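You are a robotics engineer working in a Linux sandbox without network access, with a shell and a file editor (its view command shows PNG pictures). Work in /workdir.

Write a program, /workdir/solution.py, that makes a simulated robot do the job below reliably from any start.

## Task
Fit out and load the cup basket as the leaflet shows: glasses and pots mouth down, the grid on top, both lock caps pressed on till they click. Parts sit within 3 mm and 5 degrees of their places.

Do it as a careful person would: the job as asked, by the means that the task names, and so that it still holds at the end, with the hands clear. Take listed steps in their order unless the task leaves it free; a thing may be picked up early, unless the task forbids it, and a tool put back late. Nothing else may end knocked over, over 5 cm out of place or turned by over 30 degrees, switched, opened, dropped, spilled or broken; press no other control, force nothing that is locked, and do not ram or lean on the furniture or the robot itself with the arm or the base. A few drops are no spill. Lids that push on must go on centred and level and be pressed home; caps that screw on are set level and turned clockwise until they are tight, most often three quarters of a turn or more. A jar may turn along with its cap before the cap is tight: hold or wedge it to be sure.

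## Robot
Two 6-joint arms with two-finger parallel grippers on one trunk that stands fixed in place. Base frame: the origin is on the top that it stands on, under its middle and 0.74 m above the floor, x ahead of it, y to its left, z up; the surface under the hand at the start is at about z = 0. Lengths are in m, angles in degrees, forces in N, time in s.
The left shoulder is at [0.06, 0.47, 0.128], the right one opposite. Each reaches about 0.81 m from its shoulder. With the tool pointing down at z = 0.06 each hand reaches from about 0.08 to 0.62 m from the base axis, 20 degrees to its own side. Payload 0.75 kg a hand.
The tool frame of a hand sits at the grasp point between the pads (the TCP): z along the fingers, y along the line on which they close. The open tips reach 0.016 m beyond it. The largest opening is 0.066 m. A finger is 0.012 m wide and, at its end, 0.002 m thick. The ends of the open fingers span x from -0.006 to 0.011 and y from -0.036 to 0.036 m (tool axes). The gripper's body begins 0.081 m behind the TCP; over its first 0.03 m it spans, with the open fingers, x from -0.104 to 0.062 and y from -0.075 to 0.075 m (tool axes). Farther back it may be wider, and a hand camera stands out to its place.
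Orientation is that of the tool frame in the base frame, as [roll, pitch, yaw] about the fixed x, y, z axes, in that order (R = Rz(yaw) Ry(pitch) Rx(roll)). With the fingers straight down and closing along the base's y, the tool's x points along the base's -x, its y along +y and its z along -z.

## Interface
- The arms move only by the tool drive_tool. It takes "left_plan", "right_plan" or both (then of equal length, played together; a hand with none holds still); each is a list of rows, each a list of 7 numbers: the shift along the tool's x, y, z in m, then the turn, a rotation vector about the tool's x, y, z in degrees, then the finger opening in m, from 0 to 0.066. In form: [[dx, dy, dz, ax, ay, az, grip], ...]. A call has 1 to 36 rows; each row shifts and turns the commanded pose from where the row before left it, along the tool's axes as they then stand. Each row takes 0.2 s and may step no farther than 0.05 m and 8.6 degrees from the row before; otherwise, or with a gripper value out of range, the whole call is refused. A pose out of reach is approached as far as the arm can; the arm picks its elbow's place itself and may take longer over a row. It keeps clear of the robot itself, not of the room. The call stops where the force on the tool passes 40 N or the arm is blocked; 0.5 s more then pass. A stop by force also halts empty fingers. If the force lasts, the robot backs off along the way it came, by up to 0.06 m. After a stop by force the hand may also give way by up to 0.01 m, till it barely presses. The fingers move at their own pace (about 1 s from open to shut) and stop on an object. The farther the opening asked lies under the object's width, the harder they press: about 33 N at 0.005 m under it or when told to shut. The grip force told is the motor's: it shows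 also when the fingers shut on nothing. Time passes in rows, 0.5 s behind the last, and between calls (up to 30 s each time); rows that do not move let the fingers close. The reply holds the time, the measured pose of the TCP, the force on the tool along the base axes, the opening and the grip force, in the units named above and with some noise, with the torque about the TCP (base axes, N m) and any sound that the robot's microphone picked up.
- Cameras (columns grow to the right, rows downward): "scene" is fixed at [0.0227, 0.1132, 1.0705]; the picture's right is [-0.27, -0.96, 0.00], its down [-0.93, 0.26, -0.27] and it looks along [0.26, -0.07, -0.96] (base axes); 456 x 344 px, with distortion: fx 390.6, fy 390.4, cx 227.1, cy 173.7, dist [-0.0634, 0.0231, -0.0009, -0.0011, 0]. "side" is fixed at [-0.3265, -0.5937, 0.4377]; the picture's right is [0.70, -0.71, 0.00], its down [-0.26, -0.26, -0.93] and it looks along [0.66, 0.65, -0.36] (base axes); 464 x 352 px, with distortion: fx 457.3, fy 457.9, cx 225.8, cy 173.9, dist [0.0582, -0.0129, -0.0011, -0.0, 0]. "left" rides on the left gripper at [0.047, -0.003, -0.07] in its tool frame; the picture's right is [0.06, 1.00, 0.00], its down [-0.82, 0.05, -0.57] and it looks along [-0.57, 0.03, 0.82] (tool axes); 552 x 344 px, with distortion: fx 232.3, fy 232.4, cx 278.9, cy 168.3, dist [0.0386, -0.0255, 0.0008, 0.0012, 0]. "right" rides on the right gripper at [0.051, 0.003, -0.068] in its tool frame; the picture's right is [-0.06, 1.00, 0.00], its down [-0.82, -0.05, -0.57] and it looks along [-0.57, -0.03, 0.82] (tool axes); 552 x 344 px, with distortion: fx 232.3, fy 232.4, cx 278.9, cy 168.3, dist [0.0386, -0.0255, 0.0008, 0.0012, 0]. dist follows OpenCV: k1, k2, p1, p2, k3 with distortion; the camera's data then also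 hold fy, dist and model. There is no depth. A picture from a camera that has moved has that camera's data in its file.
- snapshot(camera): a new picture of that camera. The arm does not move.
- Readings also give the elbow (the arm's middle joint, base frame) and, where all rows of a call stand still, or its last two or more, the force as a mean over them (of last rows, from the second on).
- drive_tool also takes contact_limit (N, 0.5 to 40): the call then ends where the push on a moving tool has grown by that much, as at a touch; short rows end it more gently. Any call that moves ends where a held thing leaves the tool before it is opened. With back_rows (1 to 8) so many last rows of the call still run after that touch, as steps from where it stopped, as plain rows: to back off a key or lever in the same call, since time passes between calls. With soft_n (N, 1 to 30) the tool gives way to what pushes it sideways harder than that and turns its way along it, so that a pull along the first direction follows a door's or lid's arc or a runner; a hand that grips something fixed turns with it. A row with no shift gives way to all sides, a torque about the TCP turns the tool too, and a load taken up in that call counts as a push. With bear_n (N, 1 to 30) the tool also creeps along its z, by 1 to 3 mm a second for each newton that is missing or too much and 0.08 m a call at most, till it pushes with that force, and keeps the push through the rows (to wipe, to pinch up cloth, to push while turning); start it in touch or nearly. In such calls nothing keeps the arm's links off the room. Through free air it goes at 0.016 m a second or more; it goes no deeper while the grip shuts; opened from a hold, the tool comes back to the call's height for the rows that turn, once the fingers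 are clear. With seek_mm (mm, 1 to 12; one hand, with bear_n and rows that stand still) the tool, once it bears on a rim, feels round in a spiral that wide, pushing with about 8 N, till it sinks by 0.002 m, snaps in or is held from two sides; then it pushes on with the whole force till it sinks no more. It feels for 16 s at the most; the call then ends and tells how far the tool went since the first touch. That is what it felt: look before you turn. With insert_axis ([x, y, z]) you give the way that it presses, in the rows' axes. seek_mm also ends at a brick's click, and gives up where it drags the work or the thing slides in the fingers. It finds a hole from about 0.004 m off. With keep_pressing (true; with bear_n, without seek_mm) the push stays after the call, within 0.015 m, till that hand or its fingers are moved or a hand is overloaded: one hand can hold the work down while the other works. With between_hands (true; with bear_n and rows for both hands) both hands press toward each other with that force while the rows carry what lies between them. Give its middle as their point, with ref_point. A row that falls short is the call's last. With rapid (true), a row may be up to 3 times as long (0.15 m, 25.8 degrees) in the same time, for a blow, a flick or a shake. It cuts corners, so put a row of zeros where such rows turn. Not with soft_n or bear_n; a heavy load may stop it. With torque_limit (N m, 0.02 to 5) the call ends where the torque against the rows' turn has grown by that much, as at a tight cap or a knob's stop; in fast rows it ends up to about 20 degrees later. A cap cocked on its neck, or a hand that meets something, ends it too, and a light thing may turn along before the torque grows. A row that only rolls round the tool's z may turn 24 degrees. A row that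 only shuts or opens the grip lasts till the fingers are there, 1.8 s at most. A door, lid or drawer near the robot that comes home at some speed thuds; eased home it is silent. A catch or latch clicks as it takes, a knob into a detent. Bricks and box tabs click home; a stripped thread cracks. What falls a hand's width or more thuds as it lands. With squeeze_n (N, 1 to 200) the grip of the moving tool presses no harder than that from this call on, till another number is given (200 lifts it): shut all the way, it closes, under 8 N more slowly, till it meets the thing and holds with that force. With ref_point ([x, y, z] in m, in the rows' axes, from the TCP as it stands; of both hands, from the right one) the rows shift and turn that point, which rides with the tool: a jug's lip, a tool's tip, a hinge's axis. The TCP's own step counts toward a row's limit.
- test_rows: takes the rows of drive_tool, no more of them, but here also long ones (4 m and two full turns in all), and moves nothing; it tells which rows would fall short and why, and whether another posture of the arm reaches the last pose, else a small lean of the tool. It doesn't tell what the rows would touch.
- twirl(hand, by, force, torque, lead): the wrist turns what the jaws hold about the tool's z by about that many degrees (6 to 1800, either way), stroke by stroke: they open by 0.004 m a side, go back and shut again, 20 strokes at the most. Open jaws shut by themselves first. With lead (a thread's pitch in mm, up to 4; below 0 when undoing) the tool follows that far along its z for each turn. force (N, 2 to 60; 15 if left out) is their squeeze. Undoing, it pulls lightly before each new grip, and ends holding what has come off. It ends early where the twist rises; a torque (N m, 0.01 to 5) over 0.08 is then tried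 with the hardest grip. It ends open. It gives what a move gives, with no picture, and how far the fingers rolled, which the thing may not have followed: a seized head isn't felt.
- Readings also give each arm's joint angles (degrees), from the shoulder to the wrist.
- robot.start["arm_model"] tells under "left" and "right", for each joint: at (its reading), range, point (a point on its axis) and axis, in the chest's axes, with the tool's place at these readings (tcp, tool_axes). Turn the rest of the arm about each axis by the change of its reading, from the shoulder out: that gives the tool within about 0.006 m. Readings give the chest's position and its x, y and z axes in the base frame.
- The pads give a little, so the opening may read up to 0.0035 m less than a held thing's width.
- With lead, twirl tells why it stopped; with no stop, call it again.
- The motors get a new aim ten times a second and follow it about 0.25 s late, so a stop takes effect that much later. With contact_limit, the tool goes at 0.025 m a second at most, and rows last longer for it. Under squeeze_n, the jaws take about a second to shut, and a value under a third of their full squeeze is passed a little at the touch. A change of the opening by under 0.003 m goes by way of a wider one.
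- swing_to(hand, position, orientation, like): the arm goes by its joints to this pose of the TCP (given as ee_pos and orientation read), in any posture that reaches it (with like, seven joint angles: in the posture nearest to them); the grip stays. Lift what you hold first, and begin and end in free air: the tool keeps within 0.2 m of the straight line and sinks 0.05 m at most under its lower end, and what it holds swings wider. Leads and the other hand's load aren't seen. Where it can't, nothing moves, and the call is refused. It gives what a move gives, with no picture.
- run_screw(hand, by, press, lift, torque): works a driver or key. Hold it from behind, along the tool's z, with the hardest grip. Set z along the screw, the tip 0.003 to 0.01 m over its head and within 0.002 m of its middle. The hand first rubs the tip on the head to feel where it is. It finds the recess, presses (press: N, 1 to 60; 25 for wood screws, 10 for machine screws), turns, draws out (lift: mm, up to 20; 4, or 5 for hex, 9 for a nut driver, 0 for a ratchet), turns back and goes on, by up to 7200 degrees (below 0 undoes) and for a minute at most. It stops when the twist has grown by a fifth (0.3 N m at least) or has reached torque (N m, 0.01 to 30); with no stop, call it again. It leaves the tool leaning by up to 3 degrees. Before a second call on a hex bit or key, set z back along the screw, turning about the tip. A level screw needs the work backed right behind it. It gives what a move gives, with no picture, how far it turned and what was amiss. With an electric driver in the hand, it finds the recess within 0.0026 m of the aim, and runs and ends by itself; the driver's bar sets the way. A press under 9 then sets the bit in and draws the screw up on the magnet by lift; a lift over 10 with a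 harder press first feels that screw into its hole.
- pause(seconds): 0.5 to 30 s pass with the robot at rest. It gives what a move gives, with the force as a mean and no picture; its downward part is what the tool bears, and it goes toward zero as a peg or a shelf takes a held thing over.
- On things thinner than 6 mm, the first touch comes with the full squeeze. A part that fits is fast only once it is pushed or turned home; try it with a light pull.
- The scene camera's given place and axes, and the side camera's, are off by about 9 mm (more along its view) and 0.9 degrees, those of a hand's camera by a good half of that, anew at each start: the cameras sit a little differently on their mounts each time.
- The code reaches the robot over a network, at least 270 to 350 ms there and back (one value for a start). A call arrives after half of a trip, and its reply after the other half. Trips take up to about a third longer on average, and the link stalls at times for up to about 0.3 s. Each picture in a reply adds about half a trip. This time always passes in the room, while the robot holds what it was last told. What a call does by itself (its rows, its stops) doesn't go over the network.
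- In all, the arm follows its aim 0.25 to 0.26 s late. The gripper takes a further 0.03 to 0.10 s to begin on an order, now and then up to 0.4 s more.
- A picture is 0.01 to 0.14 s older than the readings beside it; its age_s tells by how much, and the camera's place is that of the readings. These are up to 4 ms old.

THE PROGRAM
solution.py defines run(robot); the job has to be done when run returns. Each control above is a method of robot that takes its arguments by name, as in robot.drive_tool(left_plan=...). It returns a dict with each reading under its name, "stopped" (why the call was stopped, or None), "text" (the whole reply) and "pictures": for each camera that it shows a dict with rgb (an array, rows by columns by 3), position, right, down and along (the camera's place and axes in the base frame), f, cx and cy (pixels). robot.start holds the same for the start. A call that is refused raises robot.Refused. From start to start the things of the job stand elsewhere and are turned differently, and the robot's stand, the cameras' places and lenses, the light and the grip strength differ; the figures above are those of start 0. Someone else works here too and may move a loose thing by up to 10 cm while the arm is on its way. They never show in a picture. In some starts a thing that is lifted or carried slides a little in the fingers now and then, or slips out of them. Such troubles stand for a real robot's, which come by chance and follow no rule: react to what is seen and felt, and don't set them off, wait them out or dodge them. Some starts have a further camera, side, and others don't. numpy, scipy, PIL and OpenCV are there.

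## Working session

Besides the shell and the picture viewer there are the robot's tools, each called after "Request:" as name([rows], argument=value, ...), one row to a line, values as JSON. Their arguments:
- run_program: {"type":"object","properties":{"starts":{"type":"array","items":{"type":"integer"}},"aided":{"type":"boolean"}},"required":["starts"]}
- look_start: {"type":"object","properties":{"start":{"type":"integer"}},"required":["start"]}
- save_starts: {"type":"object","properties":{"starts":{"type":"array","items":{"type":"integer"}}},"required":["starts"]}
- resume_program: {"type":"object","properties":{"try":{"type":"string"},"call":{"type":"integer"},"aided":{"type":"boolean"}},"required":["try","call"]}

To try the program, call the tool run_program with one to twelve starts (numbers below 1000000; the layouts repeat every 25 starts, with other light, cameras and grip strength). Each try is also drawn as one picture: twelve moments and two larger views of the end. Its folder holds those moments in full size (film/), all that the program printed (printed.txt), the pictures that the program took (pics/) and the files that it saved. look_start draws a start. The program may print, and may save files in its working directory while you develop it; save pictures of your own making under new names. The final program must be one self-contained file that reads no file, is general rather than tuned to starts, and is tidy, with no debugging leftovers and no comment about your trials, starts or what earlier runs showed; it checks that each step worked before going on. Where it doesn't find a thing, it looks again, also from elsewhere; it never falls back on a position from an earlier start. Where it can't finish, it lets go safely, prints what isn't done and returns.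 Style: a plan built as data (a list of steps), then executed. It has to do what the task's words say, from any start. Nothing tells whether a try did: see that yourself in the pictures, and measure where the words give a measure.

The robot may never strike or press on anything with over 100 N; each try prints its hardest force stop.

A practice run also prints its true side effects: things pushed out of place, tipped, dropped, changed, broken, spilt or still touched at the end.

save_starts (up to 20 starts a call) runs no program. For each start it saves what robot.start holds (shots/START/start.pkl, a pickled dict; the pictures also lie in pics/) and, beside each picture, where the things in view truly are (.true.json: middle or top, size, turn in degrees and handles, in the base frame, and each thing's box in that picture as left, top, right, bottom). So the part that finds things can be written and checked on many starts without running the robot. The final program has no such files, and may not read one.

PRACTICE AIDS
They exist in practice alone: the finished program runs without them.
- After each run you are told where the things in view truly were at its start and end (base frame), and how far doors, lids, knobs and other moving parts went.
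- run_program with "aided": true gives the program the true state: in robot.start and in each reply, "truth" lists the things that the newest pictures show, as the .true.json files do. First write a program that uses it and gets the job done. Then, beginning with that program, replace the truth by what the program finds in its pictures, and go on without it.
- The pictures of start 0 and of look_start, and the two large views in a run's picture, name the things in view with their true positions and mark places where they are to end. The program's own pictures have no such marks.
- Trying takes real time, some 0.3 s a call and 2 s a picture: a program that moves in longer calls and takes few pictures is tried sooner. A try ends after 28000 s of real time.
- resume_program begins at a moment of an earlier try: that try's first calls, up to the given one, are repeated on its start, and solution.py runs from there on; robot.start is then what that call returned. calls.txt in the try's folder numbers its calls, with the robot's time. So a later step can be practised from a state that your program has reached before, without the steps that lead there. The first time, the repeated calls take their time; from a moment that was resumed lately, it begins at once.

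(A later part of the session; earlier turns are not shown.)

```bash
cd /workdir && cat src/f_bench.py
```

```text
# ---------------------------------------------------------------- the work place

# Heading, dip and distance of the views of the basket on which an arm calibrates itself.
CALIBRATION_VIEWS = ((55, 54, 320), (20, 38, 280), (25, 62, 260), (55, 70, 240), (88, 62, 280), (88, 38, 300),
                     (50, 38, 250), (55, 46, 340))
SURVEY_SPOTS = [(x, y) for x in (430, 300, 170, 560, 60) for y in (-340, -150, 0, 150, 340)]
POT_TOP = np.vstack([ring(radius, 56.5, 24)[:, :3] for radius in (3, 6, 9, 12, 14.5)])
POT_SIDE = np.vstack([ring(23.5 - 0.09 * z, z, 24)[np.r_[-4:5], :3] for z in (10, 20, 30, 40, 48)])


def resting_slack(frame):
    """How far the pose of a part that rests on the table may be off."""
    return np.array((3, 3, 2, 7, 7, 20) if abs(frame[2, 2]) > 0.5 else (2, 3, 3, 80, 7, 0.01))


def same_pose(first, second, millimetres):
    return apart(first, second) < millimetres and abs(bearing((inv(first) @ second)[:, 0])) < millimetres / 2


def overlaps(thing, others):
    if isinstance(thing.shape, Round):
        return clearance(others, thing.middle[None]) < 0.4 * thing.shape.radius
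    return clearance(others, cloud_of([thing])) < 9


def whiteness(shot, frame):
    """Over 0 for a cream pot, which is evenly bright and warm in tone; under 0 for a steel one; nan for neither."""
    side = carry(turn(Z, bearing(carry(inv(frame), shot.eye))), POT_SIDE)
    patches = [shot.project(carry(frame, points)) for points in (POT_TOP if upright(frame) else side, side)]
    if min(shot.shows(pixels).mean() for pixels in patches) < 0.5:
        return np.nan
    top, side = (sample(shot.rgb, pixels[shot.shows(pixels)]) + 1 for pixels in patches)
    colour = np.median(top, axis=0) / np.median(top, axis=0).mean()
    if np.ptp(colour) > 0.2:
        return np.nan
    white = np.percentile(shot.channel('grey')[shot.blocked == 0], 99)
    dim, bright, shade = np.log(np.r_[np.percentile(top.mean(1), (25, 75)), np.percentile(side.mean(1), 25)] / white)
    return 3.6 + 9.4 * dim + 4.8 * shade - 1.84 * np.log(bright - dim + 0.02) + 53.5 * (colour[0] - colour[2])


def bore_agrees(shot, frame):
    """Whether a cap's bore shows as a dark spot, or does not, as that pose would have it."""
    eye = carry(inv(frame), shot.eye)
    scale = shot.picture['f'] / norm(eye)
    spots = shot.project(Thing(CAP, frame).middle) + scale * lattice(range(-8, 9), range(-8, 9))[:, None]
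    inner, outer = (sample(shot.channel(CAP.colour), spots + scale * ring(radius, 0, 12)[:, :2]) for radius in (1.5, 6.5))
    if np.any(inner.mean(1) < 0.87 * outer.min(1) - 2):
        return eye[2] < -0.3 * norm(eye)
    return eye[2] > -0.8 * norm(eye) or not shot.shows(spots).all()


def identify(shots, shape, frame, covers):
    """The part that the pictures show at about that pose; None if they show none. Either pot stands for both."""
    if shape in POTS:
        scores = [whiteness(shot, frame) for shot in shots]
        if np.isnan(scores).all():
            return None
        shape = CREAM_POT if np.nansum(scores) > 0 else SAUCE_POT
    if shape is CAP and not all(bore_agrees(shot, frame) for shot in shots):
        return None
    if isinstance(shape, Round):
        thing = fit(shots, shape, frame, resting_slack(frame), covers)
        thing.quality *= presence(shots, thing, covers) * (thing.support / 80 / len(shots)) ** 0.25
        return thing if thing.quality > (0.28 if upright(frame) else 0.36) else None
    thing = fit(shots, shape, best_of(shots, shape, nudged(frame, 12, 6, 1.2)), resting_slack(frame), covers)
    return thing if thing.quality > 0.65 else None


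class Bench:
    """What is known of the work place, and how the arms get about in it and look at it."""

    def __init__(self, robot):
        self.robot = robot
        self.arms = []
        self.arms += [Arm(robot, name, self.arms) for name in ('left', 'right')]
        self.fixed = [Thing(MAST, shift())] + [Thing(ARM_BASE, shift(*arm.shoulder[:2])) for arm in self.arms]
        self.basket = self.leaflet = None
        self.scene_error = shift()
        self.rack = []
        self.loose = []
        self.fitted = {}
        self.last_fall = None
        self.vain_surveys = 0

    @property
    def upset(self):
        """Whether parts may have fallen over."""
        return self.last_fall is not None or self.vain_surveys > 0

    def other(self, arm):
        return self.arms[arm is self.arms[0]]

    def contents(self, frame=None):
        """The parts in the basket, if it stood at that pose. A fitted grid belongs to the basket's own shape."""
        frame = self.basket.frame if frame is None else frame
        return [Thing(part.shape, frame @ part.frame) for part in self.fitted.values() if part.shape is not GRID]

    def standing(self, but=None):
        things = self.fixed + self.rack + self.loose + ([self.leaflet, self.basket] + self.contents() if self.basket else [])
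        return [thing for thing in things if thing is not but]

    def around(self, arm):
        """Everything but the arm's own hand and load."""
        other = self.other(arm)
        return self.standing() + other.bulk(other.tool)

    def go(self, arm, tool):
        if not arm.aim_known:
            arm.resync()
        tools = route(arm, tool, cloud_of(self.around(arm)))
        arm.trim *= 0.85 ** len(tools)
        arm.follow(tools)

    def rest(self, arm):
        tool = pose(DOWN, arm.shoulder + (270 if arm.load else 220, -40 * arm.side, 100))
        if apart(tool, arm.tool) > 30:
            self.go(arm, tool)

    def aim_camera(self, arm, target, distance, dip, heading=None):
        self.go(arm, viewpoint(arm, np.array(target, float), distance, dip, self.around(arm), heading))

    def overview(self):
        for arm in self.arms:
            self.rest(arm)
        shot = Shot(self.robot.snapshot(camera='scene')['pictures']['scene'])
        shot.frame = self.scene_error @ shot.frame
        return shot

    # ------------------------------------------------------------ the basket

    def basket_guesses(self, shot, covers, tips):
        """The basket's known pose, then the results of a search with the camera tipped by these mrad."""
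        shape, told, known, options = self.basket.shape, shot.frame, levelled(self.basket.frame, TABLE), []
        yield known
        for about_x, about_y in lattice(tips, tips):
            shot.frame = pose(spin((about_x / 1000, about_y / 1000, 0)) @ told[:3, :3], told[:3, 3])
            score, frame = sweep(shot, shape, known, 140, range(-40, 41, 2))[0]
            options.append((score, told @ inv(shot.frame) @ frame))
        shot.frame = told
        slack = np.r_[6, 6, 3, 8, 8, 20] + max(tips) * np.r_[0.1, 0.1, 0.1, 0.5, 0.5, 0.2]
        for _, frame in sorted(options, key=lambda option: -option[0])[:4]:
            yield fit([shot], shape.rim, frame, slack, covers, spans=(6, 4, 3, 2)).frame

    def sight_basket(self, shot, covers=(), tips=(0, -20, 20)):
        """The basket's pose in a picture that shows much of it, or None."""
        shape, best = self.basket.shape, (0, None)
        for guess in self.basket_guesses(shot, covers, tips):
            things = [*covers, *self.contents(guess)]
            basket = track_mesh(shot, shape, guess, things)
            rim = fit([shot], shape.rim, basket.frame, [0.01] * 6, things, spans=(1.5,))
            if min(rim.quality, basket.quality) > 0.55:
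                best = max(best, (rim.quality * basket.support, basket.frame), key=lambda option: option[0])
            if min(rim.quality, basket.quality + 0.1) > 0.78:
                break
        return best[1]

    def find_basket(self):
        """Look for the basket with an empty hand, from more than one place if need be."""
        for dip, arm in itertools.product((62, 46, 75), [arm for arm in self.arms if arm.load is None]):
            self.rest(self.other(arm))
            self.aim_camera(arm, carry(self.basket.frame, 40 * Z), 330, dip)
            frame = self.sight_basket(arm.snap(), self.loose)
            if frame is not None:
                self.basket.frame = levelled(frame, TABLE)
                return
        raise Trouble('the basket is not found')

    def far_look(self, arm, parts):
        """A picture from the other hand, and the basket's pose in it or None."""
        far = self.other(arm).snap()
        far.covers = self.loose + arm.bulk(arm.tool)[:1]
        seen = self.sight_basket(far, parts)
        if seen is not None and not same_pose(seen, self.basket.frame, 10):
            raise Trouble('the basket has been moved')
        return far, seen

    def look(self, arm, parts):
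        """Pictures of the basket from this hand and, if it makes the basket out, from the other.

        From close by, one mesh looks like the next, so it is the other hand that tells where the basket is.
        """
        near = arm.snap()
        near.covers = self.loose
        if any(part.shape is GRID for part in parts):
            return [near]
        far, seen = self.far_look(arm, parts)
        guesses = nudged(self.basket.frame if seen is None else seen, 4, 4, 1)
        self.basket.frame = best_of([near], self.basket.shape, guesses, [*parts, *self.contents()], lead=3)
        if seen is None:
            return [near]
        far.frame = self.basket.frame @ inv(seen) @ far.frame
        return [near, far]

    def look_from(self, arm, tool):
        """The grid hides the basket from the hand that brings it, so that hand measures it first, from the same pose."""
        self.go(arm, tool)
        shots = self.look(arm, [])[:1]
        basket = fit(shots, BASKET, self.basket.frame, (1.5, 1.5, 1.5, 5, 5, 5), self.contents(), spans=(5, 4, 3, 2, 1.5))
        if basket.quality < 0.6:
            raise Trouble('the basket is not made out')
        self.basket.frame = basket.frame

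    def measure(self, shots, shape, guesses, slack, pivot=(0, 0, 0)):
        """Measure a part, and the basket with it, in the pictures of a look; the likeliest guess comes first."""
        near, basket, covers = shots[0], self.basket.frame, [self.basket] + self.contents()

        def basket_at(values):
            return twisted(basket, values[:6])

        def refined(frame):
            def part_at(values):
                return twisted(frame, values[6:], pivot)

            sightings = [(near, self.basket.shape, basket_at, covers[1:] + [Thing(shape, frame)]), (near, shape, part_at, covers)]
            sightings += [(far, shape.rim, lambda values: basket @ inv(basket_at(values)) @ part_at(values), covers)
                          for far in shots[1:]]
            values, found, visible = adjust(sightings, np.r_[1.5, 1.5, 1.5, 5, 5, 5, slack], (5, 4, 3, 2, 1.5))
            if len(shots) == 1 and found[0] < 0.5 * visible[0] - 10:
                raise Trouble('the basket is not made out')
            return Thing(shape, part_at(values), found[1:].sum() / max(visible[1:].sum(), 20)), basket_at(values)

        likely, searched = refined(guesses[0]), refined(best_of(shots, shape, guesses, covers))
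        part, self.basket.frame = searched if searched[0].quality > likely[0].quality + 0.06 else likely
        for far in shots[1:]:
            far.frame = self.basket.frame @ inv(basket) @ far.frame
        return part

    # ------------------------------------------------------------ calibration

    def calibrate(self):
        """Find the basket and the leaflet, and by them how the hands and their cameras truly sit."""
        scene = self.overview()
        for arm in self.arms:
            arm.fit_mount([self.robot.start['pictures'][arm.name], arm.snap().picture])
        leaflet = sweep(scene, LEAFLET, shift(510, 0, 0) @ turn(Y, LEAFLET_LEAN), 180)[0][1]
        frame = sweep(scene, BASKET, shift(340, 0, TABLE), 220, range(0, 180, 2))[0][1]
        self.leaflet = Thing(LEAFLET, leaflet)
        self.basket = Thing(BASKET, swivelled(frame, 180 * (frame[:2, 1].sum() < 0)))
        shots = []
        for arm in self.arms:
            shots += self.calibrate_arm(arm)
        self.align_arms()
        for arm, joints, shot in shots:
            shot.frame = arm.forward(joints + arm.offsets) @ arm.mount
        shots = [shot for _, _, shot in shots]
        slides = [shift(x, y) @ leaflet for x, y in np.vstack([(0, 0), lattice(range(-60, 61, 3), range(-60, 61, 3))])]
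        self.leaflet.frame = best_of(shots, LEAFLET, slides, [self.basket])
        self.scene_error = self.leaflet.frame @ inv(leaflet) @ self.scene_error

    def calibrate_arm(self, arm):
        views, shots = [], []
        for heading, dip, distance in CALIBRATION_VIEWS * 3:
            self.aim_camera(arm, carry(self.basket.frame, 20 * Z), distance, dip, -arm.side * heading)
            shot = arm.snap()
            frame = self.sight_basket(shot, tips=(0, -20, 20) if views else (0, -45, 45, -90, 90))
            if frame is None:
                continue
            shots.append((arm, arm.joints, shot))
            views.append((arm.joints, inv(arm.tool) @ frame))
            while True:
                self.basket.frame, misfit = arm.fit_offsets(views, levelled(frame, TABLE))
                if misfit < 1.5 or len(views) == 1:
                    break
                del views[0]
            if len(views) == len(CALIBRATION_VIEWS):
                return shots
        raise Trouble(f'the {arm.name} arm could not be calibrated')

    def align_arms(self):
        """Make the hands agree on where the basket is; mostly it is the waist joints that read off."""
        frames = [self.sight_basket(arm.snap()) for arm in self.arms]
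        if any(frame is None for frame in frames):
            raise Trouble('the basket is not made out')
        effects = [np.r_[np.cross(Z, frame[:3, 3] - arm.shoulder)[:2], 1000] for arm, frame in zip(self.arms, frames)]
        slopes = np.c_[effects[0], -effects[1]]
        difference = np.r_[(frames[1] - frames[0])[:2, 3], to_twist(inv(frames[0]) @ frames[1])[5]]
        angles = np.linalg.lstsq(slopes, difference, rcond=None)[0]
        rest = (difference - slopes @ angles) * (1, 1, 0)
        if norm(rest) > 25:
            raise Trouble('the hands disagree on the basket')
        for arm, angle in zip(self.arms, angles):
            arm.offsets[0] += angle
            arm.displace(arm.side * rest / 2)
        self.basket.frame = shift(*effects[0][:2] * angles[0] + rest[:2] / 2) @ swivelled(frames[0], np.degrees(angles[0]))

    # ------------------------------------------------------------ loose parts

    def missing(self):
        known = self.loose + list(self.fitted.values()) + [arm.load for arm in self.arms if arm.load]
        return [shape for shape, count in STOCK.items() if sum(thing.shape is shape for thing in known) < count]

    def in_the_open(self, shot, shape, frame):
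        """Whether a part could be there, and the picture would show nearly all of it."""
        if np.all(abs((inv(self.basket.frame) @ frame)[:2, 3]) < (104, 98)) and not (
                self.upset and shape in CUPS and upright(frame) and all(apart(frame, part.frame) > 22 for part in self.contents())):
            return False
        points = carry(frame, shape.outline[::3, :3] if upright(frame) else shape.cloud)
        screens = self.fixed + [self.leaflet] + ([] if upright(frame) else [self.basket] + self.contents())
        shown = shot.shows(shot.project(points)) & ~hidden(shot.eye, points, screens)
        grids = [thing for thing in self.loose if thing.shape is GRID and shape is LONG_DIVIDER]
        at_hand = abs(frame[1, 3]) < 400 if self.last_fall is None else apart(frame, self.last_fall) < 330
        at_hand |= upright(frame) and abs(frame[1, 3]) < 520
        return shown.mean() > (0.6 if shape is GRID else 0.85) and at_hand and clearance(grids, carry(frame, [(0, 0, 0)])) > 10

    def stances(self, shape):
        """The poses in which a round part is looked for."""
        lost = self.upset and any(kind in self.missing() for kind in (POTS if shape in POTS else [shape]))
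        return [shift()] + shape.fallen * lost

    def hints(self, shots, shape, spot, span):
        """The poses around a spot at which the pictures hint at a part, best first."""
        if isinstance(shape, Round):
            frames = scan(shots, shape, self.stances(shape), spot, span)
        else:
            guess = shift(*spot, RACK_TOP if shape in DIVIDERS else TABLE)
            frames = [frame for score, frame in sweep(shots[0], shape, guess, span, range(0, 180, 2), 4 * STOCK[shape]) if score > 0.2]
        return (frame for frame in frames if any(self.in_the_open(shot, shape, frame) for shot in shots))

    def detect(self, shots, spot, shapes):
        """Enter the parts of these shapes that are around the spot."""
        options, found = [], []
        for shape in dict.fromkeys(SAUCE_POT if shape in POTS else shape for shape in shapes):
            views = shots if isinstance(shape, Round) else shots[:1]
            options += [identify(views, shape, frame, [self.basket] + self.contents())
                        for frame in itertools.islice(self.hints(views, shape, spot, 200), 60)]
        for thing in sorted(filter(None, options), key=lambda thing: -thing.quality):
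            if not overlaps(thing, found):
                found.append(thing)
        standing = [thing for thing in found if upright(thing.frame)]
        known, self.loose = standing + [thing for thing in self.loose if not overlaps(thing, standing)], []
        for thing in sorted(known, key=lambda thing: -thing.quality) + [thing for thing in found if not overlaps(thing, known)]:
            if thing.shape in self.missing():
                self.loose.append(thing)
        slots = [Thing(RACK, thing.frame) for thing in found if thing.shape in DIVIDERS]
        self.rack = slots + [old for old in self.rack if all(apart(old.frame, slot.frame) > 15 for slot in slots)]

    def inspect(self, spot, shapes):
        """Look down on a spot of the table with the nearer hand, and also from aside if parts may have fallen."""
        arm, shots = self.arms[int(spot[1] < 0)], []
        if arm.load:
            arm = self.other(arm)
        if norm(self.other(arm).tool[:2, 3] - spot) < 330:
            self.rest(self.other(arm))
        aside = bearing(spot - arm.shoulder[:2]) + 35 * arm.side
        for dip, heading in ((80, None), (56, aside))[:1 + self.upset]:
            with contextlib.suppress(Trouble):
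                self.aim_camera(arm, (*spot, 30), 330, dip, heading)
                shots.append(arm.snap())
        if shots:
            self.detect(shots, spot, shapes)

    def survey(self):
        """Look for the parts that are not accounted for: first where the overview hints at one, then all over."""
        scene = self.overview()
        rounds = [shape for shape in STOCK if isinstance(shape, Round)]
        for shape in sorted(self.missing(), key=lambda shape: shape is LONG_DIVIDER):
            tried = []
            for frame in self.hints([scene], shape, (330, 0), 480):
                if shape not in self.missing() or len(tried) == 3 * STOCK[shape]:
                    break
                hint = Thing(shape, frame)
                if all(norm((hint.middle - thing.middle)[:2]) > 25 for thing in self.loose + tried):
                    tried.append(hint)
                    self.inspect(hint.middle[:2], (DIVIDERS if shape in DIVIDERS else (shape,) * (shape is GRID)) + tuple(rounds))
        for thing in [thing for thing in self.loose if thing.shape in DIVIDERS]:
            if set(DIVIDERS) & set(self.missing()):
                self.inspect(thing.frame[:2, 3], DIVIDERS)
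        near_fall = [] if self.last_fall is None else list(self.last_fall[:2, 3] + ring(150, 0, 5)[:, :2])
        for spot in near_fall + SURVEY_SPOTS:
            if self.missing():
                self.inspect(spot, self.missing())
        self.vain_surveys += bool(self.missing())
```

```bash
cd /workdir && cat src/d_arm.py src/e_planner.py
```

```text
# ---------------------------------------------------------------- arms

DOWN = np.diag([-1.0, 1.0, -1.0])
TOOL_AXES = np.array([[0, 0, 1], [0, 1, 0], [-1, 0, 0]], float)
PAD = np.array([3.0, 0.0, 10.0])
WIDE = 66.0
WRIST_REACH = 590.0
JOINT_LOW = np.radians([-170, 12, 0, -100, 12, -165])
JOINT_HIGH = np.radians([170, 175, 155, 100, 121, 165])


def leaning(degrees):
    """A tool pointing down, its fingers swung forward along x by that much."""
    return spin(-Y * np.radians(degrees)) @ DOWN


class Arm:
    """One arm. Its joints read a little off and trail their command; both are made up for here."""

    def __init__(self, robot, name, pair):
        self.robot, self.name, self.pair = robot, name, pair
        start = robot.start
        model = start['arm_model'][name]
        shoulder, elbow, wrist, tcp = 1000 * np.array([model['point'][i] for i in (1, 3, 5)] + [model['tcp']])
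        self.links = norm([elbow - shoulder, wrist - elbow, tcp - wrist], axis=1)
        self.shoulder = shoulder + 1000 * np.array(start['chest position'])
        self.side = np.sign(self.shoulder[1])
        self.offsets = np.zeros(6)
        self.trim = np.zeros(6)
        self.drift = shift()
        self.load = None
        self.opening = WIDE
        self.note(start)
        self.aim, self.aim_known = self.tool, False
        self.mount = self.told_mount = inv(self.tool) @ Shot.told_frame(start['pictures'][name])

    def note(self, reply):
        rotation = Rotation.from_euler('xyz', reply[f'{self.name}_orientation'], degrees=True).as_matrix()
        self.joints = self.inverse(self.drift @ pose(rotation, 1000 * np.array(reply[f'{self.name}_ee_pos'])))
        self.width = 1000 * reply[f'{self.name}_grip_width']
        self.force = np.array(reply[f'{self.name}_force'])

    def displace(self, offset):
        """Take the whole arm to stand that far from where it was thought to."""
        self.shoulder, self.drift, self.aim = self.shoulder + offset, shift(*offset) @ self.drift, shift(*offset) @ self.aim

    def holds(self, shape):
        return max(shape.grip.width - 7, 1) < self.width < shape.grip.width + 4

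    @property
    def tool(self):
        return self.forward(self.joints + self.offsets)

    def bulk(self, tool):
        """The hand and its load as things, with the tool at the given pose."""
        if self.load is None:
            return [Thing(hand_shape(round(self.opening)), tool)]
        return [Thing(hand_shape(round(self.load.shape.grip.width)), tool), Thing(self.load.shape, tool @ self.load.frame)]

    def forward(self, joints):
        waist, lift, bend, roll, pitch, twirl = joints
        upper = spin(Z * waist) @ spin(-Y * lift)
        fore = upper @ spin(Y * bend)
        hand = fore @ spin(X * roll) @ spin(Y * pitch) @ spin(X * twirl)
        return pose(hand @ TOOL_AXES, self.shoulder + self.links @ [upper[:, 0], fore[:, 0], hand[:, 0]])

    def wrist(self, tool):
        """The wrist's place, from the shoulder."""
        return tool[:3, 3] - self.links[2] * tool[:3, 2] - self.shoulder

    def inverse(self, tool):
        upper, fore, _ = self.links
        wrist = self.wrist(tool)
        bend = np.arccos(np.clip((wrist @ wrist - upper ** 2 - fore ** 2) / (2 * upper * fore), -1, 1))
        lift = np.arctan2(wrist[2], norm(wrist[:2])) + np.arctan2(fore * np.sin(bend), upper + fore * np.cos(bend))
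        waist = np.arctan2(wrist[1], wrist[0])
        rest = (spin(Z * waist) @ spin(Y * (bend - lift))).T @ tool[:3, :3] @ TOOL_AXES.T
        return np.array([waist, lift, bend, np.arctan2(rest[1, 0], -rest[2, 0]),
                         np.arccos(np.clip(rest[0, 0], -1, 1)), np.arctan2(rest[0, 1], rest[0, 2])])

    def reaches(self, tool, spare=0.0):
        wrist = self.wrist(tool)
        if norm(wrist) > WRIST_REACH - spare or norm(wrist[:2]) < 120:
            return False
        joints, body = self.inverse(tool) - self.offsets, carry(tool, -110 * Z) - self.shoulder
        meets_base = body[2] < 100 and norm(body[:2]) < 135 + 45 * min(abs(joints[5]), 1) + min(180 - tilt(tool), 20)
        return not meets_base and np.all((JOINT_LOW < joints) & (joints < JOINT_HIGH))

    def drawn_in(self, tool):
        """The pose, brought toward the shoulder as far as is needed to reach it."""
        wrist = self.wrist(tool)
        allowed = np.sqrt((WRIST_REACH + 5) ** 2 - wrist[2] ** 2)
        return shift(*wrist[:2] * min(0, allowed / norm(wrist[:2]) - 1)) @ tool

    def lag(self, joints, ways):
        """How far each joint trails its command when it moves the given way (-1 to 1)."""
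        reach = norm(self.wrist(self.forward(joints))[:2]) / 500
        sag = np.array([0, 1.35 * reach - 0.18, -0.55, 0, -0.05, 0])
        friction = np.array([0.1, 0.86 * reach - 0.05, 0.35, 0.1, 0.15, 0.1])
        return np.radians(sag + friction * ways) + self.trim

    def resync(self):
        """Give the robot a command that is known exactly."""
        aim = inv(self.drift) @ self.drawn_in(self.forward(self.joints + self.lag(self.joints, np.zeros(6))))
        angles = Rotation.from_matrix(aim[:3, :3]).as_euler('xyz', degrees=True).round(1)
        position = (aim[:3, 3] / 1000).round(4)
        try:
            reply = self.robot.swing_to(hand=self.name, position=position.tolist(), orientation=angles.tolist())
        except self.robot.Refused:
            return
        for arm in self.pair:
            arm.note(reply)
        self.aim = self.drift @ pose(Rotation.from_euler('xyz', angles, degrees=True).as_matrix(), 1000 * position)
        self.aim_known = not reply['stopped']

    def drive(self, aims):
        """Send commanded poses, one per row; returns the replies' text."""
        heard, aims = '', list(aims)
        while aims:
            rows = []
            while aims and len(rows) < 36:
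                twist = to_twist(inv(self.aim) @ aims[0])
                excess = max(norm(twist[:3]) / 45, norm(twist[3:]) / 140)
                if excess > 1:
                    twist /= np.ceil(excess)
                else:
                    aims.pop(0)
                metres, degrees = (twist[:3] / 1000).round(4), np.degrees(twist[3:] / 1000).round(2)
                self.aim = self.aim @ pose(spin(np.radians(degrees)), 1000 * metres)
                rows.append([*metres.tolist(), *degrees.tolist(), round(float(self.opening) / 1000, 4)])
            try:
                reply = self.robot.drive_tool(**{f'{self.name}_plan': rows})
                for arm in self.pair:
                    arm.note(reply)
                heard += reply['text']
                problem = reply['stopped'] or ('out of reach' in reply['text'] and 'a pose was out of reach')
            except self.robot.Refused as refusal:
                problem = str(refusal)
            if problem:
                self.aim = self.forward(self.joints + self.lag(self.joints, np.zeros(6)))
                self.aim_known = False
                raise Trouble(f'the {self.name} arm stopped: {problem}')
        return heard

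    def follow(self, tools):
        """Take the tool through poses, one per row, leading each joint by its lag."""
        path = [self.joints] + [self.inverse(self.drawn_in(tool)) - self.offsets for tool in tools]
        return self.drive([self.forward(joints + self.lag(joints, np.tanh((joints - path[max(i - 3, 0)]) / 0.0015)))
                           for i, joints in enumerate(path[1:])])

    def creep(self, *stations, pace=4.0):
        """Go straight to each of some poses close by, at so many mm a row."""
        tools = []
        for start, end in zip((self.tool, *stations), stations):
            twist = to_twist(inv(start) @ end)
            count = 1 + int(max(norm(twist[:3]), norm(twist[3:]) / 8) / pace)
            tools += [start @ from_twist(twist * (i + 1) / count) for i in range(count)]
        return self.follow(tools)

    def settle(self, tool, within, point=PAD, pace=4.0):
        """Creep to a pose till a point of the tool frame is within so many mm of where it should be."""
        tool = self.drawn_in(tool)
        for count in range(8):
            self.creep(tool, pace=pace)
            miss = np.r_[carry(tool, point) - carry(self.tool, point), to_twist(tool @ inv(self.tool))[3:]]
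            if norm(miss * (1, 1, 0.25, 0.02, 0.02, 0.06)) < within:
                return
            if count and norm(miss[:3]) > 7:
                raise Trouble(f'something is in the way of the {self.name} hand')
            self.trim = np.clip(self.trim + 0.35 * (self.inverse(tool) - self.offsets - self.joints), -0.012, 0.012)

    def grip(self, opening):
        self.opening = opening
        self.drive([self.aim] * 3)

    def snap(self):
        picture = self.robot.snapshot(camera=self.name)['pictures'][self.name]
        self.joints = self.inverse(self.drift @ Shot.told_frame(picture) @ inv(self.told_mount))
        shot = Shot(picture, self.tool @ self.mount)
        shot.block_fingers(self.tool, self.width)
        return shot

    def fit_mount(self, pictures):
        """Find how the camera truly sits on the hand, from the fingers in its pictures."""
        mount = self.told_mount
        shots = [Shot(picture, mount) for picture in pictures]
        fingers = finger_shape(self.width)
        steps = np.r_[0:13:1.5, -12:0:1.5]
        frame = best_of(shots, fingers, [shift(*mount[:3, :3] @ step) for step in lattice(steps, steps, steps * 1.3)])
        found = fit(shots, fingers, frame, (3, 3, 3, 6, 6, 6), spans=(6, 4, 3, 2, 2), pivot=mount[:3, 3])
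        if found.quality < 0.6:
            raise Trouble(f'the {self.name} fingers are not made out')
        self.mount = inv(found.frame) @ mount

    def fit_offsets(self, views, basket):
        """Find the joints' offsets from (joint readings, basket seen from the tool) pairs.

        Returns the basket's pose and the worst misfit.
        """
        def misfits(values):
            frame = inv(basket @ from_twist(np.r_[values[6:8], 0, 0, 0, values[8]]))
            return np.concatenate([
                to_twist(frame @ self.forward(joints + values[:6] / 1000) @ seen) * (1, 1, 1, 0.1, 0.1, 0.2)
                for joints, seen in views] + [0.3 * values / (6, 6, 6, 40, 40, 40, 200, 200, 200)])

        best = least_squares(misfits, np.zeros(9), method='lm', max_nfev=60)
        self.offsets = best.x[:6] / 1000
        return basket @ from_twist(np.r_[best.x[6:8], 0, 0, 0, best.x[8]]), abs(best.fun[:-9]).max()


# ---------------------------------------------------------------- planning

SAFE_HEIGHT = 112.0
SHOULDER_ROOM = 125.0
RELEASE = 7.0
LOOK_BACK = shift(0, 25, -120)
LEANS = (0, 10, -10, 20, -20, 28, 35)
RIGHTING_LEANS = (45, -45, 55, -55, 65, 92, -92, 110, -110, 140, -130)

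# A way to hold a part: the part's pose, turned to suit, and the tool's pose in the part's frame.
Hold = namedtuple('Hold', 'cost frame tool')


def cloud_of(things):
    return np.vstack([carry(thing.frame, thing.shape.cloud) for thing in things])


def lowest(things):
    return min(carry(thing.frame, thing.shape.corners)[:, 2].min() for thing in things)


def clearance(things, cloud):
    """How far the things keep from a cloud of points, up to 40 mm."""
    least = 40.0
    for thing in things:
        low, high = thing.shape.boxes.transpose(1, 0, 2)
        local = (cloud - thing.frame[:3, 3]) @ thing.frame[:3, :3]
        local = local[np.all((low.min(0) - 40 < local) & (local < high.max(0) + 40), axis=1), None]
        outside = np.maximum(low - local, local - high)
        least = (norm(np.maximum(outside, 0), axis=2) + np.minimum(outside.max(2), 0)).min(initial=least)
    return least


def fouls_shoulder(arm, things, spare=0.0):
    """Whether one of the things would catch on the arm's own shoulder when it is raised."""
    return any(norm(cloud_of([thing])[:, :2] - arm.shoulder[:2], axis=1).min() < SHOULDER_ROOM + spare for thing in things)


def sidestep(arm, cloud):
    """The level shift that takes the load out from under the shoulder and keeps clearest of the cloud."""
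    def merit(slide):
        return min(clearance(arm.bulk(shift(z=25) @ slide @ arm.tool), cloud), 20) - norm(slide[:2, 3]) / 5

    slides = [shift(*offset) for offset in lattice(range(-90, 91, 10), range(-90, 91, 10))]
    return max((slide for slide in slides if not fouls_shoulder(arm, arm.bulk(slide @ arm.tool)[1:], 8)), key=merit)


def joint_path(arm, stations):
    """Poses a row apart that lead through the stations, given as joint angles."""
    tools = []
    for start, end in zip(stations, stations[1:]):
        marks = [arm.forward(joints) for joints in np.linspace(start, end, 5)]
        twists = np.array([to_twist(inv(a) @ b) for a, b in zip(marks, marks[1:])])
        rows = max(norm(twists[:, :3], axis=1).sum() / 28, norm(twists[:, 3:], axis=1).sum() / 100)
        shares = np.linspace(0, 1, int(np.ceil(rows - 0.001)) + 1)[1:]
        shares -= 0.06 * np.sin(2 * np.pi * shares)
        tools += [arm.forward(start + share * (end - start)) for share in shares]
    return tools


def route(arm, goal, cloud):
    """The freest way to the goal. Longer ways pass over everything that may stand on the table."""
    ends = [arm.tool, arm.drawn_in(goal)]
    margins = np.array([min(clearance(arm.bulk(tool), cloud), 22) - 2 for tool in ends])
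    floor = min(SAFE_HEIGHT, *(lowest(arm.bulk(tool)) for tool in ends))

    def station(tool, height, tuck):
        wrist = arm.wrist(tool)[:2]
        raised = arm.drawn_in(shift(z=max(0, height - lowest(arm.bulk(tool)))) @ tool)
        return arm.inverse(shift(*-wrist * np.clip(tuck, 0, max(norm(wrist) - 220, 0)) / norm(wrist)) @ raised)

    def freedom(tool):
        bulk, distances = arm.bulk(tool), np.array([apart(tool, end) for end in ends])
        if lowest(bulk) < (SAFE_HEIGHT if distances.min() > 45 else floor) - 8:
            return 0
        share = (clearance(bulk, cloud) + 3) / max(min(20, *(margins + distances / 10)) + 3, 0.1)
        return min(share, 0.5) if fouls_shoulder(arm, bulk[1:]) else share

    best = (0.35, None)
    for height, tuck in [(0, 0)] + list(itertools.product((SAFE_HEIGHT, 160, 220), (0, 40, 100, 180))):
        first, last = ([station(tool, height, min(tuck, 30)), station(tool, height, tuck)] for tool in ends)
        tools = joint_path(arm, [arm.inverse(ends[0]), *first, *last[::-1], arm.inverse(ends[1])])
        best = max(best, (min(map(freedom, tools), default=1), tools), key=lambda option: option[0])
        if best[0] >= 1:
            break
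    if best[1] is None:
        raise Trouble(f'the {arm.name} arm has no free way')
    return best[1]


def viewpoint(arm, target, distance, dip, things, heading=None):
    """A free tool pose whose camera looks at the target from about that distance, dip and heading."""
    radial = bearing(target - arm.shoulder)
    cloud = cloud_of(things)
    tall = [thing for thing in things if thing.shape in (LEAFLET, MAST)]
    options = lattice(radial + arm.side * np.arange(-48, 85, 12), range(30, 91, 8),
                      distance * np.array([0.85, 1, 1.15, 1.3, 1.5]), (17, 25))
    off_heading = options[:, 0] - radial if heading is None else 2 * wrapped(options[:, 0] - heading, 180)
    costs = (off_heading / 40) ** 2 + (((options[:, 1:] - (dip, distance, 17)) / (12, 45, 8)) ** 2).sum(1)
    for azimuth, slope, length, off_axis in options[np.argsort(costs + abs(options[:, 0] - radial) / 60)]:
        rotation = spin(Z * np.radians(azimuth)) @ leaning(90 - slope - off_axis)
        eye = target - length * rotation @ spin(-Y * np.radians(off_axis)) @ Z
        tool = pose(rotation, eye - rotation @ arm.mount[:3, 3])
        if (arm.reaches(tool) and lowest(arm.bulk(tool)) > SAFE_HEIGHT and clearance(arm.bulk(tool), cloud) > 38
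                and not hidden(eye, target + lattice((-40, 40), (-40, 40), (0,)), tall).all()):
            return tool
    raise Trouble(f'the {arm.name} hand has no view of {target.round()}')


def grips_of(thing):
    """The (cost, tool pose in the thing's frame) pairs with which a thing may be taken."""
    points, leans = thing.shape.grip.points, LEANS
    if not upright(thing.frame):
        points, leans = np.outer((0.65, 0.8, 0.4), thing.shape.height * Z), RIGHTING_LEANS
    return [(3 * rank, shift(*point) @ pose(leaning(lean)) @ shift(*-PAD)) for rank, point in enumerate(points) for lean in leans]


def best_hold(arm, shape, frame, grip, cloud, taking, spare=0.0):
    """The best turn of a grip for taking a part from a pose or leaving it there; None if none will do."""
    hand = hand_shape(round(shape.grip.opening if taking else shape.grip.width + RELEASE))
    holds = []
    for degrees in shape.turns:
        tool = frame @ turn(Z, degrees) @ grip
        raised = shift(z=shape.grip.entry + 4) @ tool
        if abs(tool[2, 1]) < 0.3 and arm.reaches(raised, spare) and arm.reaches(tool) and lowest([Thing(hand, tool)]) > 0:
            away = arm.drawn_in(tool @ LOOK_BACK if taking else shift(z=20) @ raised)
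            gap = clearance([Thing(hand, tool)], cloud)
            if gap > 3 and arm.reaches(away, -10) and clearance([Thing(hand, raised), Thing(hand, away)], cloud) > 8:
                joints = arm.inverse(raised)
                slant = ((180 - tilt(tool)) / 20) ** 2 + 100 * tool[2, 1] ** 2
                strain = 0.6 / joints[2] ** 2 + 0.2 / joints[4] ** 2 + joints[5] ** 2 / 3
                holds.append(Hold(60 / gap + slant + strain, frame @ turn(Z, degrees), grip))
    return min(holds, key=lambda hold: hold.cost, default=None)
```

```bash
cd /workdir && ls runs | tail -14; ./lg 033_start80 455 530; cat lg; cat dev/w.py
```

```text
032_start65
032_start66
033_start75
033_start76
033_start77
033_start78
033_start79
033_start80
033_start83
033_start84
033_start91
033_start92
033_start93
033_start94
 458    grip right 66.0 65.9 F [-0.3  1.  -2.8]
 458     fit#331 check basket[104] 197/214 cream pot[104] 86/95 cream pot[105] 60/60 [ 0.   0.4 -0.   5.1 -0.5 -0.3 -0.   1.2  0.7  4.4 -4.3  0.1]
 458     fit#332 check basket[104] 197/214 cream pot[104] 88/95 cream pot[105] 60/60 [ 0.   0.4 -0.   5.2 -0.6 -0.3 -0.  -0.3  0.7  4.7 -4.6  0.1]
 458     presence cream pot 0.81
 458   CHECK cream pot [-0.1  0.9  0.4 -0.7 -3.8  0.3] True
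 458 STEP cream pot (68, 64, 5.0, 0) cpu 35
 458    go right [ 280.2 -432.6  228.1] [ 10. 104. 104.   0.  91.  10.]
 464    go left [247.2 134.2 216.2] [-61.  90.  98.  -1.  55.   1.]
 466   pick right cream pot [ 403.1 -166.9    2.8   15.     0.1] lean 0 at [ 0.  0. 43.] cost 13.8
 466    go right [ 399.2 -142.1  175.8] [44. 56. 56. -0. 89. 29.]
 469     fit#333 grasp cream pot[106] 86/94 [ 0.4 -0.  -0.1 -2.3  2.3 -0. ]
 469     presence cream pot 0.86
 472    settle right [-0.3  0.9 -2.6  0.3 -1.8  2.8] F [0.9 0.4 2.3]
 472     fit#334 grasp cream pot[106] 84/94 cream pot[107] 90/93 [ 0.1 -0.2  0.3 -2.4 -0.6  0. ]
 472     fit#335 grasp cream pot[107] 91/93 [ 0.  -0.   0.  -0.  -0.1 -0. ]
 472     presence cream pot 0.85
 474    settle right [-0.1  0.5 -0.8 -1.8  0.4 -6. ] F [2.  2.7 1.6]
 476    settle right [-0.2  0.  -0.4  0.1  2.  -5.8] F [0.2 0.9 1.6]
 478    grip right 0 39.5 F [-2.4 -2.6  2.8]
 481    go right [364.9 -47.  128.7] [54. 43. 45.  0. 88. 11.]
 483 TROUBLE the cream pot has slipped
 485    grip right 17.2 16.9 F [1.7 1.9 0. ]
 487    grip right 66.0 65.9 F [ 1.2 -0.2 -0.1]
 487    go right [ 280.2 -432.6  228.1] [ 10. 104. 104.   0.  91.  10.]
 492    go left [262.5 105.3 274.5] [-61.  74.  65.  -0.  88.   1.]
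 493    go left [280.2 432.4 228.1] [-10. 104. 104.   0.  91. -10.]
 497    go right [328.3 -95.5 271. ] [ 55.  58.  41.  -0. 103.   0.]
 501    go right [244.9 -84.9 244.5] [ 71.  73.  71. -15.  81.  54.]
 504    go right [261.5 -61.3 213. ] [64. 72. 76. -0. 68.  0.]
 514    go left [276.6 128.7 201.9] [-53.  85.  96. -11.  55.  25.]
 518     fit#356 check basket[111] 455/482 cream pot[111] 21/68 cream pot[112] 18/79 [  0.3   0.1   0.1  -2.8   2.8   3.    1.9  -2.1   4.7 -25.3 -38.2  -0.1]
 518     fit#357 check basket[111] 461/489 cream pot[111] 22/64 cream pot[112] 17/80 [  0.3   0.1   0.1  -2.5   2.7   3.1   1.5  -0.9   1.5 -32.4 -49.5  -0.2]
 518     presence cream pot 0.06
 518 TROUBLE a cream pot is not made out in its place
 518    go left [280.2 432.4 228.1] [-10. 104. 104.   0.  91. -10.]
 523    go right [ 280.2 -432.6  228.1] [ 10. 104. 104.   0.  91.  10.]
 527    go right [ 289.6 -176.8  277.3] [ 52.  71.  60.   0. 106.   0.]
#!/bin/bash
# lg run t0 t1 [width] : condensed log between two times
awk -v a=$2 -v b=$3 '$1+0>=a && $1+0<=b' /workdir/runs/$1/log.txt | grep -v "track_mesh\|sight_basket\|detect\|creep" | cut -c1-${4:-175}
import sys,time;sys.path.insert(0,'/workdir/dev')
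import os;os.environ['OPENBLAS_NUM_THREADS']='1'
from u import pickle,json,glob,mont,snaps,zoom,plot
from lib import *
np.set_printoptions(precision=2,suppress=True,linewidth=170)
def over(shot,things,k=1.5,flip=True,covers=(),text=True,im=None):
    im=im if im is not None else cv2.resize(shot.picture['rgb'],None,fx=k,fy=k,interpolation=cv2.INTER_CUBIC);L=[]
    for t in things:
        P=shot.visible_edges(t.shape,t.frame,covers);u,n=shot.trace(P,t.frame)
        if not len(P): continue
        o=shot.edge_offsets(t.shape.colour,u,n,1.5)
        for (x,y),e in zip(u,o): cv2.circle(im,(int((x+.5)*k*16-8),int((y+.5)*k*16-8)),10,(0,255,0) if abs(e)<.8 else (255,0,255),-1,cv2.LINE_AA,4)
        L.append((u.mean(0)*k,'%s %.2f'%(t.shape.name[:5],t.quality)))
    if flip: im=im[::-1,::-1].copy()
    for c,s in L if text else (): cv2.putText(im,s,tuple(int(v) for v in (np.array(im.shape[1::-1])-c if flip else c)),0,.45,(255,255,0),1)
    return im
def xyy(T): return np.r_[T[:3,3],bearing(T[:,0]),tilt(T)]
def shots006(s,idx):
    st=pickle.load(open(f'shots/{s}/start.pkl','rb'));C=pickle.load(open('dev/cal.pkl','rb'))
    class R: start=st
    S=snaps(f'006_start{s}');out=[]
    for i in idx:
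        A=Arm(R,S[i]['cam']);A.mount,A.offsets,b=C[s,A.name];A.note(S[i]['read']);sh=A.shot_of(S[i]);sh.basket=Thing(BASKET,b);sh.arm=A;out.append(sh)
    return out
import lib as _lib
SHAPES={v.name:v for k,v in vars(_lib).items() if isinstance(v,Shape)};SHAPES.update({k+'.rim':v.rim for k,v in list(SHAPES.items()) if hasattr(v,'rim')});SHAPES['rim']=BASKET.rim
def _things(L): return [Thing(Shape('hand',b) if b is not None else SHAPES[n],f) for n,f,b in L]
class Run:
    def __init__(s,name):
        s.d=glob.glob(f'runs/{name}')[-1] if '_' in name else name;s.SH,s.F=pickle.load(open(s.d+'/fits.pkl','rb'))
    def shot(s,n,frame=None,covers=()):
        m=s.SH[n];p=dict(m,rgb=cv2.imread(f'{s.d}/sh/{n}.jpg')[:,:,::-1].copy());sh=Shot(p,m['frame'] if frame is None else frame);sh.n=n
        if 'mount' in m: sh.tool=sh.frame@inv(m['mount']);sh.block_fingers(sh.tool,m['width'])
        sh.covers=_things(covers);return sh
    def fit(s,i):
        "list of (shot with covers, shape, guess, frame)"
        return [(s.shot(*x[:3]),SHAPES[x[3]],x[4],x[5]) for x in s.F[i]['S']]
    def ims(s,i,k=1.4,guess=False):
        D={}
        for sh,shape,g,f in s.fit(i): D[sh.n]=over(sh,[Thing(shape,g if guess else f)],k,text=False,flip=False,im=D.get(sh.n))
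        for n in D:
            D[n]=D[n][::-1,::-1].copy();cv2.putText(D[n],'%s #%d sh%d'%(s.d[5:],i,n),(4,16),0,.5,(255,255,0),1)
        return list(D.values())
import re
def bench(R,cls=None):
    L=open(R.d+'/log.txt').read();c=re.search(r'CAL.*\)\] \[(.*?)\] leaflet \[(.*?)\] \[(.*?)\]',L);b,l,e=[np.array(x.split(),float) for x in c.groups()]
    class Rb: start=pickle.load(open('shots/0/start.pkl','rb'))
    J=(cls or Job)(Rb);J.basket=Thing(BASKET,shift(*b[:3])@turn(Z,b[3]));J.leaflet=Thing(LEAFLET,shift(*l[:3])@turn(Y,30));J.scene_error=shift(*e);J.home=b[:2]
    m=re.search(r'\n *(\d+) MAP (.*) missing',L);J.map=[Thing(SHAPES[n.strip()],shift(*v[:3])@turn(Z,v[3])) for n,v in ((n,np.array(v.split(),float)) for n,v in re.findall(r'([a-z ]+) \[(.*?)\]',m[2]))];J.tmap=int(m[1])
    return J
```

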